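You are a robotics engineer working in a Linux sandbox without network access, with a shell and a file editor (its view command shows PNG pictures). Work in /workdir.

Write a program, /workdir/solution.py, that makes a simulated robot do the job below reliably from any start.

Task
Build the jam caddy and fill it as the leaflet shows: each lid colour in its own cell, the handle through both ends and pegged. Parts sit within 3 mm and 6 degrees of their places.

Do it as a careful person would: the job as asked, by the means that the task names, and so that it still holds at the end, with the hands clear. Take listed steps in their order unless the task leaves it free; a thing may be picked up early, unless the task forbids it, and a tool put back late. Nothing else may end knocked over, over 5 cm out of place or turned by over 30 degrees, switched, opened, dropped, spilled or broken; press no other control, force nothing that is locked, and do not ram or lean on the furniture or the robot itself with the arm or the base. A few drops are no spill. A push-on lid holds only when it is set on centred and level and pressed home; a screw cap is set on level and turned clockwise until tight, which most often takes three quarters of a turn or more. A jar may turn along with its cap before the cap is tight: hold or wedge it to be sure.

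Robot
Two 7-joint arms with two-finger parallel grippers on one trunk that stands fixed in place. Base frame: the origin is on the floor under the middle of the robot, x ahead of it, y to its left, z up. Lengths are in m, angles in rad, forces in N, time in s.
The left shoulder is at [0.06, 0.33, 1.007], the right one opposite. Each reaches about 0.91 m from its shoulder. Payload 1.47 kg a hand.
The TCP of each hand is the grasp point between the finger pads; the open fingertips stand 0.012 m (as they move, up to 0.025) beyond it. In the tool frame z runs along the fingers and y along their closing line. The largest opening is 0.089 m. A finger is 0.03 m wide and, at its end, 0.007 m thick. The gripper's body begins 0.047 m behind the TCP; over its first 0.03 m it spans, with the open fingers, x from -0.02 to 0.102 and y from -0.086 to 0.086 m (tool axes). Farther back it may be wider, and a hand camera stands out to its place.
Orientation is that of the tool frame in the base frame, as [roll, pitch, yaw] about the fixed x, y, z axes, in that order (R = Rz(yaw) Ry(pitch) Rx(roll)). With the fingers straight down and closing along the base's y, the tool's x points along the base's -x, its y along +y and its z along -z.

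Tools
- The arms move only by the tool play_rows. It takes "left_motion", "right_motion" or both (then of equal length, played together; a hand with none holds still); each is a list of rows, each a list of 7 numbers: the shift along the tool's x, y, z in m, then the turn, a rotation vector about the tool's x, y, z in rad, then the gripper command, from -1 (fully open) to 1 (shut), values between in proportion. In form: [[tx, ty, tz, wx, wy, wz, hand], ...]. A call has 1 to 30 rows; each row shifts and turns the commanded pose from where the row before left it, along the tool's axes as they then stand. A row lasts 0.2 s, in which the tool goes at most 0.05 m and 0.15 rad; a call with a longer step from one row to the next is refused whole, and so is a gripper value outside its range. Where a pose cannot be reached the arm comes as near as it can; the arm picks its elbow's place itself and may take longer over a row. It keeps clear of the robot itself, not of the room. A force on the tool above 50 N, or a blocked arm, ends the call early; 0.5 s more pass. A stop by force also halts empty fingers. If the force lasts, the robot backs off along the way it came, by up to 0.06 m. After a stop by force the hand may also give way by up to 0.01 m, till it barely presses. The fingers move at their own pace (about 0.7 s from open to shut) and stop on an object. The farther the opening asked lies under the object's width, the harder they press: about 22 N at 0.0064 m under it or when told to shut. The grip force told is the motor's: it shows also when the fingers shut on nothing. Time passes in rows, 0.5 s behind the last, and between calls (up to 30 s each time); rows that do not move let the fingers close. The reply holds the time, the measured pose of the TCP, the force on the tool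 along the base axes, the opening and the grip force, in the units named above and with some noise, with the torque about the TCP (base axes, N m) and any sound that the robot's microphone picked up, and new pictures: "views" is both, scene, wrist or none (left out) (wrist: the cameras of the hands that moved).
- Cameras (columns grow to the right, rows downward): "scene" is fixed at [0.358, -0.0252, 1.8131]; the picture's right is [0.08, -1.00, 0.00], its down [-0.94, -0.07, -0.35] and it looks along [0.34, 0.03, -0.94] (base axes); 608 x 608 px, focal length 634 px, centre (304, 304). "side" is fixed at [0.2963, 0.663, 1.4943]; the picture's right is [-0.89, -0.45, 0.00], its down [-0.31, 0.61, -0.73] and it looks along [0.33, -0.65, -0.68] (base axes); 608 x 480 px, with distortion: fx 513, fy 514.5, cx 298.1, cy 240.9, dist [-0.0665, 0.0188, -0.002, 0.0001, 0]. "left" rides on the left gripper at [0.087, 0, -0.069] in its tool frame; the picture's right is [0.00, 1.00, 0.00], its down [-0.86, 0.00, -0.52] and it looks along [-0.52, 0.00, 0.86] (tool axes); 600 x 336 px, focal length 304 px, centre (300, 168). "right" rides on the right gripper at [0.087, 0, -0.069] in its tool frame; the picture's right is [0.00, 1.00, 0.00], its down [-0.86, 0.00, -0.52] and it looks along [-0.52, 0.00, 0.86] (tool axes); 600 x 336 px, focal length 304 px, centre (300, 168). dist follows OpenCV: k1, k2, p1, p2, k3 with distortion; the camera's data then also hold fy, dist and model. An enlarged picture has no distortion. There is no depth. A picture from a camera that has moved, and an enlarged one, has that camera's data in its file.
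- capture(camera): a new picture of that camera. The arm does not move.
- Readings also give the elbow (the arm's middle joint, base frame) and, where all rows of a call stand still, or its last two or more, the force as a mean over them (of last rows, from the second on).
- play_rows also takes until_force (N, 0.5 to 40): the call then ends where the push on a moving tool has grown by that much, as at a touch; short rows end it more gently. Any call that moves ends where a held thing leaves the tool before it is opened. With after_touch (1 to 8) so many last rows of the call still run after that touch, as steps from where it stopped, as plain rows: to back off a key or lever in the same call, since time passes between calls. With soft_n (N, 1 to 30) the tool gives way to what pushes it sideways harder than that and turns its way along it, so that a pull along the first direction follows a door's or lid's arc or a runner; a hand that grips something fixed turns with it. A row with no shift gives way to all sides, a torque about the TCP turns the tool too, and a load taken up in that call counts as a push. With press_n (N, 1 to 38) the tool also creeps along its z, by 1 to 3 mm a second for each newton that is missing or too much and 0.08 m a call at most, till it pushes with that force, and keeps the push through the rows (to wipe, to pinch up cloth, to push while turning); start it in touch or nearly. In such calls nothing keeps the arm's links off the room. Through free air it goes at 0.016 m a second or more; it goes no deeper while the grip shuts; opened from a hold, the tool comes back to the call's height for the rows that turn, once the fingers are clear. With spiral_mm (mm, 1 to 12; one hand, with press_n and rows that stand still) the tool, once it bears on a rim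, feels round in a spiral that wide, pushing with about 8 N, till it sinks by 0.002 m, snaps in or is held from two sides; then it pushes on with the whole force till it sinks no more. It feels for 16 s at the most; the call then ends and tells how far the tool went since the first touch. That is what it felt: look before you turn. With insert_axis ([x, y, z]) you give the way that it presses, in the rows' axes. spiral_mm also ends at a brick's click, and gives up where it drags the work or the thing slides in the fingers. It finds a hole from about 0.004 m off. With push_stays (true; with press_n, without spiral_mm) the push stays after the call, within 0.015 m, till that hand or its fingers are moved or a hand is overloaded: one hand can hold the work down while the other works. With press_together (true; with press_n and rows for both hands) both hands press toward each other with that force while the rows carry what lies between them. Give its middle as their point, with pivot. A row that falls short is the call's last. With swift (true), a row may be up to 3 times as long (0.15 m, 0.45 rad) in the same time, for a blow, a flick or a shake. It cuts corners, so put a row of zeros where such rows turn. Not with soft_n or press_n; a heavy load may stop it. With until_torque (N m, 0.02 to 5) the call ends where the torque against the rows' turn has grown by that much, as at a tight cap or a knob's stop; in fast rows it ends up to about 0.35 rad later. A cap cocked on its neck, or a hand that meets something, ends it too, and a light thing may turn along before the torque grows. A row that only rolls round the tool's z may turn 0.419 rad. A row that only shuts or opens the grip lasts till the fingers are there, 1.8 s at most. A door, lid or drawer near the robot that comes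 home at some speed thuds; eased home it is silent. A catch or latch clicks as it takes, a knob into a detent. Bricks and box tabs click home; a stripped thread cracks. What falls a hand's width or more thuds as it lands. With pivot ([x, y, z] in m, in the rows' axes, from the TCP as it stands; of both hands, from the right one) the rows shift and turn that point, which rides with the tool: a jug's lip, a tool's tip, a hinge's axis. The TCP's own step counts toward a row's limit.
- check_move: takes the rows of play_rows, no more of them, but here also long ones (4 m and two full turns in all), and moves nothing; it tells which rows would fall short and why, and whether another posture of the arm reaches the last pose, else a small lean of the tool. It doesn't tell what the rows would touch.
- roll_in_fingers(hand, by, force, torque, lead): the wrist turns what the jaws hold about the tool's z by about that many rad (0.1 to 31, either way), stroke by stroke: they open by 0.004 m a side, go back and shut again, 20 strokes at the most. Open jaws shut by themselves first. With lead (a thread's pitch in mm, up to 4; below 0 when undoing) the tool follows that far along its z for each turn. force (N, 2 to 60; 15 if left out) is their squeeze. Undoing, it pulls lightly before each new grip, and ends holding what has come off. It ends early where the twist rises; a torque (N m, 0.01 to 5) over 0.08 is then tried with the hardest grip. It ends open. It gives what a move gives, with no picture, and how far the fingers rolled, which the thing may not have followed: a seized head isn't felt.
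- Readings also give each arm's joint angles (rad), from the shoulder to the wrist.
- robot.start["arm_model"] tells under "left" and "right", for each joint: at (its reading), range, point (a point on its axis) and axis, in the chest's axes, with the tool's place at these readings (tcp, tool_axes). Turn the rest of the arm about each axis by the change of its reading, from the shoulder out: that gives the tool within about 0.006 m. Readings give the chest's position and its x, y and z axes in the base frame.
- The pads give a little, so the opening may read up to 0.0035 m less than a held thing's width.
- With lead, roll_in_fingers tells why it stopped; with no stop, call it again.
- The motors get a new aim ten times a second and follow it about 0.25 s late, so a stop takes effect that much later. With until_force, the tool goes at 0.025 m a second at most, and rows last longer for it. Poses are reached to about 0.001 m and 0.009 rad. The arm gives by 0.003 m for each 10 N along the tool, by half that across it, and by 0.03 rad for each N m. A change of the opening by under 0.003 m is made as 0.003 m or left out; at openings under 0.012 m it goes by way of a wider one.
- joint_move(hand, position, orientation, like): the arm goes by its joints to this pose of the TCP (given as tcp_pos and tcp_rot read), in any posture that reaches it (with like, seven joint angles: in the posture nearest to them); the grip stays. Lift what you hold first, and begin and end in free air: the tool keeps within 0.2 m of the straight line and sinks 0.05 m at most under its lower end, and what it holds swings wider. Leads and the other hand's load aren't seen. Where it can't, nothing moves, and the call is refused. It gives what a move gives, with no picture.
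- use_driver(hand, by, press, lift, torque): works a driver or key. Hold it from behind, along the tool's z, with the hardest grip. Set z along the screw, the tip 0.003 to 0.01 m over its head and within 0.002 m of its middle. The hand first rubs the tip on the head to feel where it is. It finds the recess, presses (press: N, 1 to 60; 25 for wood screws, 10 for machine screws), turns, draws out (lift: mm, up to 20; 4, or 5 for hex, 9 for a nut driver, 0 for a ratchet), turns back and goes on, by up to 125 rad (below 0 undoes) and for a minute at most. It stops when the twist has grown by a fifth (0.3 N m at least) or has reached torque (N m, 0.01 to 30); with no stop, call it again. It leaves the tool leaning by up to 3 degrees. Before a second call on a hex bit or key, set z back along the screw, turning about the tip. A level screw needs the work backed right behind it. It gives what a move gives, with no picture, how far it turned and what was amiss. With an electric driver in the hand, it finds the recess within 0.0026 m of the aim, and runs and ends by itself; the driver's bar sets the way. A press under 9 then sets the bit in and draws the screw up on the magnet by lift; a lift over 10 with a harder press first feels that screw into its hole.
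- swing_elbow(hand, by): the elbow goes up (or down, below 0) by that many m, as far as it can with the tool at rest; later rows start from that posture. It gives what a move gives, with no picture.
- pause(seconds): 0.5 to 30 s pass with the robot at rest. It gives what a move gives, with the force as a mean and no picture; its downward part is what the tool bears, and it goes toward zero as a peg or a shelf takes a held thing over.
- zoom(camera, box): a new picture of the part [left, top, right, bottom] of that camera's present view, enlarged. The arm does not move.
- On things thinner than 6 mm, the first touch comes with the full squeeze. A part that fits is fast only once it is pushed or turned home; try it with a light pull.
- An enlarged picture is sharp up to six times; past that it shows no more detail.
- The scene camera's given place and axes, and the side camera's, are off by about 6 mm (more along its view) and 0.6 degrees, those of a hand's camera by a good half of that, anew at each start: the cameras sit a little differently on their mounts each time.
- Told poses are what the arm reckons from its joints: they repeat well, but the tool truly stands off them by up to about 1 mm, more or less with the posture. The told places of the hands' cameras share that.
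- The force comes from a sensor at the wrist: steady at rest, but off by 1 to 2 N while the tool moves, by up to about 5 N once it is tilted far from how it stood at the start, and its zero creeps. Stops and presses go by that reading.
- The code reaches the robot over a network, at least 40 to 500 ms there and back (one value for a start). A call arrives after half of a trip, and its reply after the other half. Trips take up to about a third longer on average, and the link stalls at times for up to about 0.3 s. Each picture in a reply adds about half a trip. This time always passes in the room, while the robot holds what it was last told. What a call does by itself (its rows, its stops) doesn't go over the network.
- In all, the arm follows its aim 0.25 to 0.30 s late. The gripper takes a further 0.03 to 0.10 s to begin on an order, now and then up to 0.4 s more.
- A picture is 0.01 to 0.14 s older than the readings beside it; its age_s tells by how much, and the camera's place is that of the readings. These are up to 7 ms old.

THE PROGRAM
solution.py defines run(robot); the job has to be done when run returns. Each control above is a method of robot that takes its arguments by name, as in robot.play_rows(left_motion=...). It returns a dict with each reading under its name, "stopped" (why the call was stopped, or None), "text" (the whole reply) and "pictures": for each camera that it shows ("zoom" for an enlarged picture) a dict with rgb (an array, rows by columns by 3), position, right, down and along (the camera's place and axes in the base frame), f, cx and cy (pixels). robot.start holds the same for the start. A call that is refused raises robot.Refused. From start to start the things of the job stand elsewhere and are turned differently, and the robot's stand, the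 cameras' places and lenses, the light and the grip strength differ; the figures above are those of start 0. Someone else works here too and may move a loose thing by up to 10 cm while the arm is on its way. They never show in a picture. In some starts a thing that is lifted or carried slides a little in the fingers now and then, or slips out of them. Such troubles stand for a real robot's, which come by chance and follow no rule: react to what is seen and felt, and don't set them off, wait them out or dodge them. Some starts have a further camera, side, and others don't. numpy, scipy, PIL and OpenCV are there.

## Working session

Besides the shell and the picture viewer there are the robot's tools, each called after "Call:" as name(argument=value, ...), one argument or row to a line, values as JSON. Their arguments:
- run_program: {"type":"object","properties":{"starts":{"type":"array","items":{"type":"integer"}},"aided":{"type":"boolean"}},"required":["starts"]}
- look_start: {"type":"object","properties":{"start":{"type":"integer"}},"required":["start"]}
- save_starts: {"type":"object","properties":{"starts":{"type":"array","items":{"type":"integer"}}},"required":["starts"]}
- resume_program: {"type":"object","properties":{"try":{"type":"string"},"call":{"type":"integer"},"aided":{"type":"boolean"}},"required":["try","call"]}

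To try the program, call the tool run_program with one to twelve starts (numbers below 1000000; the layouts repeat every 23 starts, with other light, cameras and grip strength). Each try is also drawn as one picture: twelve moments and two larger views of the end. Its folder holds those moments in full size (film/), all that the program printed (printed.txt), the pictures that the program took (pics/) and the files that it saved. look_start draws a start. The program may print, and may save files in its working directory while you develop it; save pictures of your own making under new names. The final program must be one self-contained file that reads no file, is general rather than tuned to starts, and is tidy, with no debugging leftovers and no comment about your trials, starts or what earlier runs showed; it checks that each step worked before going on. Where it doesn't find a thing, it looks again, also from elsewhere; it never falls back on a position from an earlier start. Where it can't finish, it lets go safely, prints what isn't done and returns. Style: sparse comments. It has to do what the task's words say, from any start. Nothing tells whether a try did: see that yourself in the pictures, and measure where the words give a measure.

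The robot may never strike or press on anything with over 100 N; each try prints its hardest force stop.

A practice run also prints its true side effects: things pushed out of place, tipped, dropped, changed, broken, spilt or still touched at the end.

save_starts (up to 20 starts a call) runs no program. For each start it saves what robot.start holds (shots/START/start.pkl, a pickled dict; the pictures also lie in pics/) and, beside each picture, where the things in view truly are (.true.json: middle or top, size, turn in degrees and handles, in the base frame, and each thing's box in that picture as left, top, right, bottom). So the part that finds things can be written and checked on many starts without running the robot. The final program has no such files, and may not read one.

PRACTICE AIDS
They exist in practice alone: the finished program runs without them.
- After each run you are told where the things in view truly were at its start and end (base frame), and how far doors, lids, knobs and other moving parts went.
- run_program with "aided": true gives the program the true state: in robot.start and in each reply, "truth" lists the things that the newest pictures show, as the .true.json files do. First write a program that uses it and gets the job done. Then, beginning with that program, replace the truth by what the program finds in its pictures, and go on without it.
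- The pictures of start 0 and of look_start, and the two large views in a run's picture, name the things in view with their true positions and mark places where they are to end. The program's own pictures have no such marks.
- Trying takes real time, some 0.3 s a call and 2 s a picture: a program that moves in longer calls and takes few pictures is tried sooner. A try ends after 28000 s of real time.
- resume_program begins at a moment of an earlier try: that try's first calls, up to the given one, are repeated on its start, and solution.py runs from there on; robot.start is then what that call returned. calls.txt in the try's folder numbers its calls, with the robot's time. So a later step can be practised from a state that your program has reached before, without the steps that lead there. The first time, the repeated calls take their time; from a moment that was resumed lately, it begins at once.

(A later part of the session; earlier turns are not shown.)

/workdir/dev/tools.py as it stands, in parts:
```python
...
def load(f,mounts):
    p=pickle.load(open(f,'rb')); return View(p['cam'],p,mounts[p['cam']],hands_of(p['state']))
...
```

Call:
run_program(
  starts=[2017,2018,2019,2020,2021,2022,2023,2024],
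  aided=false,
)

```text
start 2017: the program ran to its end; ended at 862 s after 598 calls; force stops 0; side effects: none; picture: runs/055_start2017/film.png
truly, at the start (base frame, m): caddy frame middle [0.726, 0.056, 0.795], turned -89.0 degrees; side slat middle [0.571, 0.353, 0.748], turned -89.0 degrees; side slat middle [0.626, 0.354, 0.748], turned -89.0 degrees; long divider middle [0.684, 0.355, 0.748], turned -89.0 degrees; short divider middle [0.742, 0.426, 0.748], turned -89.0 degrees; short divider middle [0.744, 0.281, 0.748], turned -89.0 degrees; strawberry jam jar middle [0.671, -0.24, 0.76], turned -114.0 degrees; apricot jam jar middle [0.587, -0.327, 0.76], turned -97.0 degrees; plum jam jar middle [0.67, -0.155, 0.76], turned -80.0 degrees; gooseberry jam jar middle [0.586, -0.242, 0.76], turned -113.0 degrees; blueberry jam jar middle [0.672, -0.325, 0.76], turned -96.0 degrees; lemon jam jar middle [0.585, -0.157, 0.76], turned -79.0 degrees; handle bar middle [0.751, -0.234, 0.749], turned -89.0 degrees; peg middle [0.578, 0.213, 0.752], turned -89.0 degrees; peg middle [0.648, 0.214, 0.752], turned -89.0 degrees; cream work board middle [0.786, 0.057, 0.738], turned -89.0 degrees
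truly, at the end (base frame, m): caddy frame middle [0.605, 0.062, 0.795], turned -90.0 degrees; side slat middle [0.665, 0.061, 0.756], turned -90.0 degrees; side slat middle [0.547, 0.061, 0.756], turned -90.0 degrees; long divider middle [0.606, 0.062, 0.756], turned -90.0 degrees; short divider middle [0.605, 0.034, 0.756], turned 180.0 degrees; short divider middle [0.606, 0.09, 0.756], turned 0.0 degrees; strawberry jam jar middle [0.575, 0.119, 0.768], turned -113.0 degrees; apricot jam jar middle [0.575, 0.063, 0.768], turned -67.0 degrees; plum jam jar middle [0.574, 0.006, 0.768], turned -80.0 degrees; gooseberry jam jar middle [0.637, 0.118, 0.768], turned -98.0 degrees; blueberry jam jar middle [0.637, 0.062, 0.768], turned 50.0 degrees; lemon jam jar middle [0.637, 0.006, 0.768], turned -80.0 degrees; handle bar middle [0.605, 0.062, 0.838], turned -90.0 degrees; peg middle [0.605, 0.164, 0.844], turned -102.0 degrees; peg middle [0.606, -0.04, 0.844], turned 166.0 degrees; cream work board middle [0.786, 0.057, 0.738], turned -89.0 degrees
The caddy is built and filled.

start 2018: the program ran to its end; ended at 899 s after 638 calls; force stops 0; side effects: none; picture: runs/055_start2018/film.png
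truly, at the start (base frame, m): caddy frame middle [0.713, -0.066, 0.795], turned -91.0 degrees; side slat middle [0.567, 0.236, 0.748], turned -91.0 degrees; side slat middle [0.622, 0.236, 0.748], turned -91.0 degrees; long divider middle [0.68, 0.235, 0.748], turned -91.0 degrees; short divider middle [0.741, 0.304, 0.748], turned -91.0 degrees; short divider middle [0.738, 0.159, 0.748], turned -91.0 degrees; strawberry jam jar middle [0.648, -0.36, 0.76], turned -116.0 degrees; apricot jam jar middle [0.562, -0.444, 0.76], turned -99.0 degrees; plum jam jar middle [0.649, -0.275, 0.76], turned -82.0 degrees; gooseberry jam jar middle [0.563, -0.359, 0.76], turned -115.0 degrees; blueberry jam jar middle [0.647, -0.445, 0.76], turned -98.0 degrees; lemon jam jar middle [0.564, -0.274, 0.76], turned -81.0 degrees; handle bar middle [0.728, -0.356, 0.749], turned -91.0 degrees; peg middle [0.57, 0.096, 0.752], turned -91.0 degrees; peg middle [0.64, 0.095, 0.752], turned -91.0 degrees
truly, at the end (base frame, m): caddy frame middle [0.594, -0.067, 0.795], turned -90.0 degrees; side slat middle [0.653, -0.067, 0.756], turned -90.0 degrees; side slat middle [0.535, -0.067, 0.756], turned -90.0 degrees; long divider middle [0.594, -0.067, 0.756], turned -90.0 degrees; short divider middle [0.593, -0.039, 0.756], turned 1.0 degrees; short divider middle [0.594, -0.095, 0.756], turned 0.0 degrees; strawberry jam jar middle [0.563, -0.011, 0.768], turned -115.0 degrees; apricot jam jar middle [0.563, -0.067, 0.768], turned -68.0 degrees; plum jam jar middle [0.563, -0.123, 0.768], turned -81.0 degrees; gooseberry jam jar middle [0.624, -0.011, 0.768], turned -83.0 degrees; blueberry jam jar middle [0.624, -0.065, 0.768], turned 67.0 degrees; lemon jam jar middle [0.625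, -0.122, 0.768], turned -110.0 degrees; handle bar middle [0.594, -0.067, 0.838], turned 90.0 degrees; peg middle [0.593, 0.035, 0.844], turned -103.0 degrees; peg middle [0.594, -0.168, 0.844], turned -101.0 degrees; cream work board middle [0.773, -0.067, 0.738], turned -91.0 degrees
The caddy is built and filled.

start 2019: the program ran to its end; ended at 953 s after 616 calls; force stops 0; side effects: none; picture: runs/055_start2019/film.png
truly, at the start (base frame, m): caddy frame middle [0.739, 0.028, 0.795], turned -92.0 degrees; side slat middle [0.597, 0.332, 0.748], turned -92.0 degrees; side slat middle [0.652, 0.331, 0.748], turned -92.0 degrees; long divider middle [0.71, 0.329, 0.748], turned -92.0 degrees; short divider middle [0.771, 0.398, 0.748], turned -92.0 degrees; short divider middle [0.767, 0.253, 0.748], turned -92.0 degrees; strawberry jam jar middle [0.671, -0.265, 0.76], turned -117.0 degrees; apricot jam jar middle [0.583, -0.347, 0.76], turned -100.0 degrees; plum jam jar middle [0.673, -0.18, 0.76], turned -83.0 degrees; gooseberry jam jar middle [0.586, -0.262, 0.76], turned -116.0 degrees; blueberry jam jar middle [0.668, -0.35, 0.76], turned -99.0 degrees; lemon jam jar middle [0.588, -0.178, 0.76], turned -82.0 degrees; handle bar middle [0.751, -0.262, 0.749], turned -92.0 degrees; peg middle [0.598, 0.192, 0.752], turned -92.0 degrees; peg middle [0.668, 0.19, 0.752], turned -92.0 degrees
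truly, at the end (base frame, m): caddy frame middle [0.618, 0.033, 0.795], turned -90.0 degrees; side slat middle [0.677, 0.033, 0.756], turned -90.0 degrees; side slat middle [0.559, 0.033, 0.756], turned -90.0 degrees; long divider middle [0.618, 0.033, 0.756], turned -90.0 degrees; short divider middle [0.618, 0.061, 0.756], turned 180.0 degrees; short divider middle [0.618, 0.005, 0.756], turned 0.0 degrees; strawberry jam jar middle [0.587, 0.09, 0.768], turned -115.0 degrees; apricot jam jar middle [0.588, 0.034, 0.768], turned 7.0 degrees; plum jam jar middle [0.587, -0.022, 0.768], turned -80.0 degrees; gooseberry jam jar middle [0.649, 0.089, 0.768], turned -101.0 degrees; blueberry jam jar middle [0.648, 0.034, 0.768], turned 52.0 degrees; lemon jam jar middle [0.649, -0.021, 0.768], turned -82.0 degrees; handle bar middle [0.618, 0.034, 0.838], turned -90.0 degrees; peg middle [0.619, 0.136, 0.844], turned -104.0 degrees; peg middle [0.617, -0.068, 0.844], turned -180.0 degrees; cream work board middle [0.799, 0.027, 0.738], turned -92.0 degrees
The caddy is built and filled.

start 2020: the program ran to its end; ended at 875 s after 575 calls; force stops 0; side effects: none; picture: runs/055_start2020/film.png
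truly, at the start (base frame, m): caddy frame middle [0.74, 0.039, 0.795], turned -91.0 degrees; side slat middle [0.595, 0.341, 0.748], turned -91.0 degrees; side slat middle [0.65, 0.34, 0.748], turned -91.0 degrees; long divider middle [0.708, 0.339, 0.748], turned -91.0 degrees; short divider middle [0.768, 0.408, 0.748], turned -91.0 degrees; short divider middle [0.766, 0.263, 0.748], turned -91.0 degrees; strawberry jam jar middle [0.675, -0.255, 0.76], turned -116.0 degrees; apricot jam jar middle [0.589, -0.339, 0.76], turned -99.0 degrees; plum jam jar middle [0.677, -0.17, 0.76], turned -82.0 degrees; gooseberry jam jar middle [0.59, -0.254, 0.76], turned -115.0 degrees; blueberry jam jar middle [0.674, -0.34, 0.76], turned -98.0 degrees; lemon jam jar middle [0.592, -0.169, 0.76], turned -81.0 degrees; handle bar middle [0.755, -0.252, 0.749], turned -91.0 degrees; peg middle [0.598, 0.201, 0.752], turned -91.0 degrees; peg middle [0.668, 0.2, 0.752], turned -91.0 degrees
truly, at the end (base frame, m): caddy frame middle [0.61, 0.044, 0.795], turned -90.0 degrees; side slat middle [0.669, 0.044, 0.756], turned -90.0 degrees; side slat middle [0.551, 0.044, 0.756], turned -90.0 degrees; long divider middle [0.61, 0.043, 0.756], turned -90.0 degrees; short divider middle [0.609, 0.071, 0.756], turned -180.0 degrees; short divider middle [0.61, 0.015, 0.756], turned 0.0 degrees; strawberry jam jar middle [0.58, 0.099, 0.768], turned -114.0 degrees; apricot jam jar middle [0.58, 0.044, 0.768], turned -68.0 degrees; plum jam jar middle [0.58, -0.011, 0.768], turned -81.0 degrees; gooseberry jam jar middle [0.641, 0.099, 0.768], turned -100.0 degrees; blueberry jam jar middle [0.641, 0.044, 0.768], turned 54.0 degrees; lemon jam jar middle [0.642, -0.011, 0.768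], turned -80.0 degrees; handle bar middle [0.61, 0.044, 0.838], turned -90.0 degrees; peg middle [0.61, 0.146, 0.844], turned -103.0 degrees; peg middle [0.609, -0.057, 0.844], turned -166.0 degrees; cream work board middle [0.8, 0.038, 0.738], turned -91.0 degrees
The caddy is built and filled.

start 2021: the program ran to its end; ended at 891 s after 625 calls; force stops 0; side effects: none; picture: runs/055_start2021/film.png
truly, at the start (base frame, m): caddy frame middle [0.738, -0.014, 0.795], turned -91.0 degrees; side slat middle [0.595, 0.289, 0.748], turned -91.0 degrees; side slat middle [0.65, 0.288, 0.748], turned -91.0 degrees; long divider middle [0.708, 0.286, 0.748], turned -91.0 degrees; short divider middle [0.768, 0.355, 0.748], turned -91.0 degrees; short divider middle [0.765, 0.21, 0.748], turned -91.0 degrees; strawberry jam jar middle [0.671, -0.308, 0.76], turned -116.0 degrees; apricot jam jar middle [0.584, -0.391, 0.76], turned -99.0 degrees; plum jam jar middle [0.673, -0.223, 0.76], turned -82.0 degrees; gooseberry jam jar middle [0.586, -0.306, 0.76], turned -115.0 degrees; blueberry jam jar middle [0.669, -0.393, 0.76], turned -98.0 degrees; lemon jam jar middle [0.588, -0.221, 0.76], turned -81.0 degrees; handle bar middle [0.751, -0.305, 0.749], turned -91.0 degrees; peg middle [0.596, 0.149, 0.752], turned -91.0 degrees; peg middle [0.666, 0.147, 0.752], turned -91.0 degrees
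truly, at the end (base frame, m): caddy frame middle [0.615, -0.003, 0.795], turned -90.0 degrees; side slat middle [0.674, -0.004, 0.756], turned -90.0 degrees; side slat middle [0.556, -0.003, 0.756], turned -90.0 degrees; long divider middle [0.615, -0.003, 0.756], turned -90.0 degrees; short divider middle [0.615, 0.025, 0.756], turned 180.0 degrees; short divider middle [0.615, -0.031, 0.756], turned 0.0 degrees; strawberry jam jar middle [0.586, 0.053, 0.768], turned -116.0 degrees; apricot jam jar middle [0.586, -0.003, 0.768], turned -67.0 degrees; plum jam jar middle [0.583, -0.057, 0.768], turned -83.0 degrees; gooseberry jam jar middle [0.646, 0.053, 0.768], turned -98.0 degrees; blueberry jam jar middle [0.646, -0.003, 0.768], turned -98.0 degrees; lemon jam jar middle [0.645, -0.059, 0.768], turned -81.0 degrees; handle bar middle [0.615, -0.002, 0.838], turned 90.0 degrees; peg middle [0.616, 0.099, 0.844], turned -101.0 degrees; peg middle [0.615, -0.104, 0.844], turned 180.0 degrees; cream work board middle [0.798, -0.016, 0.738], turned -91.0 degrees
The caddy is built and filled.

start 2022: the program ran to its end; ended at 1057 s after 661 calls; force stops 0; side effects: none; picture: runs/055_start2022/film.png
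truly, at the start (base frame, m): caddy frame middle [0.717, -0.098, 0.795], turned -88.0 degrees; side slat middle [0.557, 0.197, 0.748], turned -88.0 degrees; side slat middle [0.612, 0.198, 0.748], turned -88.0 degrees; long divider middle [0.67, 0.2, 0.748], turned -88.0 degrees; short divider middle [0.727, 0.272, 0.748], turned -88.0 degrees; short divider middle [0.731, 0.127, 0.748], turned -88.0 degrees; strawberry jam jar middle [0.666, -0.395, 0.76], turned -113.0 degrees; apricot jam jar middle [0.584, -0.483, 0.76], turned -96.0 degrees; plum jam jar middle [0.663, -0.31, 0.76], turned -79.0 degrees; gooseberry jam jar middle [0.581, -0.398, 0.76], turned -112.0 degrees; blueberry jam jar middle [0.669, -0.48, 0.76], turned -95.0 degrees; lemon jam jar middle [0.578, -0.313, 0.76], turned -78.0 degrees; handle bar middle [0.746, -0.388, 0.749], turned -88.0 degrees; peg middle [0.566, 0.057, 0.752], turned -88.0 degrees; peg middle [0.636, 0.059, 0.752], turned -88.0 degrees
truly, at the end (base frame, m): caddy frame middle [0.603, -0.101, 0.795], turned -90.0 degrees; side slat middle [0.663, -0.1, 0.756], turned -90.0 degrees; side slat middle [0.545, -0.101, 0.756], turned -90.0 degrees; long divider middle [0.603, -0.101, 0.756], turned -90.0 degrees; short divider middle [0.603, -0.128, 0.756], turned 0.0 degrees; short divider middle [0.603, -0.073, 0.756], turned 1.0 degrees; strawberry jam jar middle [0.574, -0.046, 0.768], turned -115.0 degrees; apricot jam jar middle [0.573, -0.101, 0.768], turned -53.0 degrees; plum jam jar middle [0.573, -0.157, 0.768], turned -81.0 degrees; gooseberry jam jar middle [0.634, -0.044, 0.768], turned -83.0 degrees; blueberry jam jar middle [0.634, -0.099, 0.768], turned 67.0 degrees; lemon jam jar middle [0.634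, -0.156, 0.768], turned -96.0 degrees; handle bar middle [0.603, -0.099, 0.838], turned 90.0 degrees; peg middle [0.603, 0.003, 0.844], turned -90.0 degrees; peg middle [0.604, -0.202, 0.844], turned -104.0 degrees; cream work board middle [0.777, -0.096, 0.738], turned -88.0 degrees
The caddy is built and filled.

start 2023: the program ran to its end; ended at 981 s after 667 calls; force stops 0; side effects: none; picture: runs/055_start2023/film.png
truly, at the start (base frame, m): caddy frame middle [0.748, -0.055, 0.795], turned -92.0 degrees; side slat middle [0.607, 0.249, 0.748], turned -92.0 degrees; side slat middle [0.662, 0.248, 0.748], turned -92.0 degrees; long divider middle [0.72, 0.246, 0.748], turned -92.0 degrees; short divider middle [0.781, 0.314, 0.748], turned -92.0 degrees; short divider middle [0.777, 0.169, 0.748], turned -92.0 degrees; strawberry jam jar middle [0.678, -0.348, 0.76], turned -117.0 degrees; apricot jam jar middle [0.591, -0.43, 0.76], turned -100.0 degrees; plum jam jar middle [0.681, -0.263, 0.76], turned -83.0 degrees; gooseberry jam jar middle [0.593, -0.345, 0.76], turned -116.0 degrees; blueberry jam jar middle [0.676, -0.433, 0.76], turned -99.0 degrees; lemon jam jar middle [0.596, -0.261, 0.76], turned -82.0 degrees; handle bar middle [0.759, -0.346, 0.749], turned -92.0 degrees; peg middle [0.608, 0.109, 0.752], turned -92.0 degrees; peg middle [0.678, 0.107, 0.752], turned -92.0 degrees
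truly, at the end (base frame, m): caddy frame middle [0.632, -0.056, 0.795], turned -91.0 degrees; side slat middle [0.691, -0.057, 0.756], turned -91.0 degrees; side slat middle [0.573, -0.055, 0.756], turned -91.0 degrees; long divider middle [0.632, -0.056, 0.756], turned -91.0 degrees; short divider middle [0.633, -0.029, 0.756], turned 179.0 degrees; short divider middle [0.632, -0.084, 0.756], turned -1.0 degrees; strawberry jam jar middle [0.602, 0.0, 0.768], turned -116.0 degrees; apricot jam jar middle [0.602, -0.055, 0.768], turned -73.0 degrees; plum jam jar middle [0.602, -0.11, 0.768], turned 134.0 degrees; gooseberry jam jar middle [0.664, 0.001, 0.768], turned -100.0 degrees; blueberry jam jar middle [0.663, -0.055, 0.768], turned 52.0 degrees; lemon jam jar middle [0.662, -0.112, 0.768], turned -81.0 degrees; handle bar middle [0.632, -0.055, 0.838], turned 90.0 degrees; peg middle [0.633, 0.047, 0.844], turned -104.0 degrees; peg middle [0.632, -0.157, 0.844], turned -105.0 degrees; cream work board middle [0.808, -0.057, 0.738], turned -92.0 degrees
Trying again: the slat has slipped from the fingers.
The caddy is built and filled.

start 2024: the program ran to its end; ended at 867 s after 582 calls; force stops 0; side effects: none; picture: runs/055_start2024/film.png
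truly, at the start (base frame, m): caddy frame middle [0.746, 0.0, 0.795], turned -91.0 degrees; side slat middle [0.6, 0.302, 0.748], turned -91.0 degrees; side slat middle [0.655, 0.301, 0.748], turned -91.0 degrees; long divider middle [0.713, 0.3, 0.748], turned -91.0 degrees; short divider middle [0.772, 0.37, 0.748], turned -91.0 degrees; short divider middle [0.771, 0.225, 0.748], turned -91.0 degrees; strawberry jam jar middle [0.683, -0.294, 0.76], turned -116.0 degrees; apricot jam jar middle [0.597, -0.378, 0.76], turned -99.0 degrees; plum jam jar middle [0.684, -0.209, 0.76], turned -82.0 degrees; gooseberry jam jar middle [0.598, -0.293, 0.76], turned -115.0 degrees; blueberry jam jar middle [0.682, -0.379, 0.76], turned -98.0 degrees; lemon jam jar middle [0.599, -0.208, 0.76], turned -81.0 degrees; handle bar middle [0.763, -0.29, 0.749], turned -91.0 degrees; peg middle [0.603, 0.162, 0.752], turned -91.0 degrees; peg middle [0.673, 0.161, 0.752], turned -91.0 degrees
truly, at the end (base frame, m): caddy frame middle [0.633, -0.006, 0.795], turned -89.0 degrees; side slat middle [0.692, -0.005, 0.756], turned -89.0 degrees; side slat middle [0.573, -0.006, 0.756], turned -89.0 degrees; long divider middle [0.632, -0.006, 0.756], turned -90.0 degrees; short divider middle [0.632, 0.021, 0.756], turned -180.0 degrees; short divider middle [0.632, -0.034, 0.756], turned 1.0 degrees; strawberry jam jar middle [0.602, 0.05, 0.768], turned -114.0 degrees; apricot jam jar middle [0.603, -0.005, 0.768], turned -69.0 degrees; plum jam jar middle [0.602, -0.061, 0.768], turned -80.0 degrees; gooseberry jam jar middle [0.663, 0.051, 0.768], turned -99.0 degrees; blueberry jam jar middle [0.663, -0.005, 0.768], turned 54.0 degrees; lemon jam jar middle [0.664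, -0.061, 0.768], turned -80.0 degrees; handle bar middle [0.633, -0.007, 0.838], turned -89.0 degrees; peg middle [0.631, 0.096, 0.844], turned -103.0 degrees; peg middle [0.633, -0.108, 0.844], turned -118.0 degrees; cream work board middle [0.806, -0.001, 0.738], turned -91.0 degrees
The caddy is built and filled.
```

```bash
cd /workdir && cmp solution.py keep/solution_054.py && cmp solution.py runs/055_start2024/solution.py && echo "same file as validated"; grep -n -i -E "truth|pickle|open\(|debug|trial|run 0" solution.py; python3 - <<'E'
import cv2,glob,json,numpy as np
ims=[]
for n in range(2013,2025):
    d=glob.glob(f'/workdir/runs/05[45]_start{n}')[0]
    fs=[f for f in sorted(glob.glob(d+'/pics/*_zoom.json')) if json.load(open(f))['position'][2]>1.5]
    im=cv2.resize(cv2.imread(fs[-1][:-4]+'png'),(330,330),interpolation=cv2.INTER_AREA)
    cv2.putText(im,str(n),(5,22),0,0.7,(255,255,255),2); ims.append(im)
cv2.imwrite('/tmp/v.png',np.vstack([np.hstack(ims[i:i+4]) for i in (0,4,8)]))
E
```

```text
same file as validated
```

View /tmp/v.png

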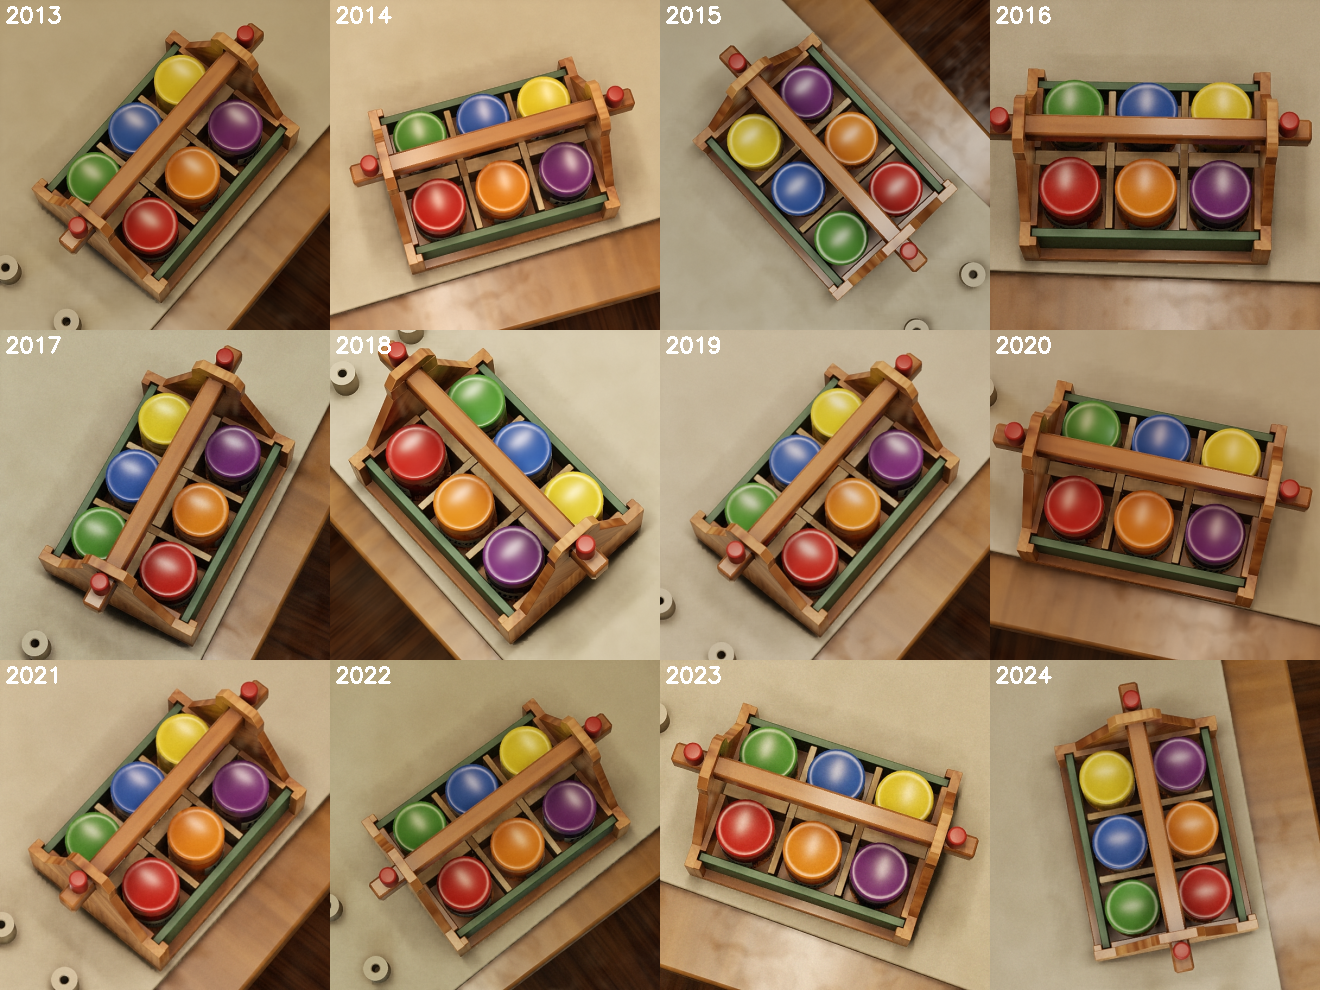

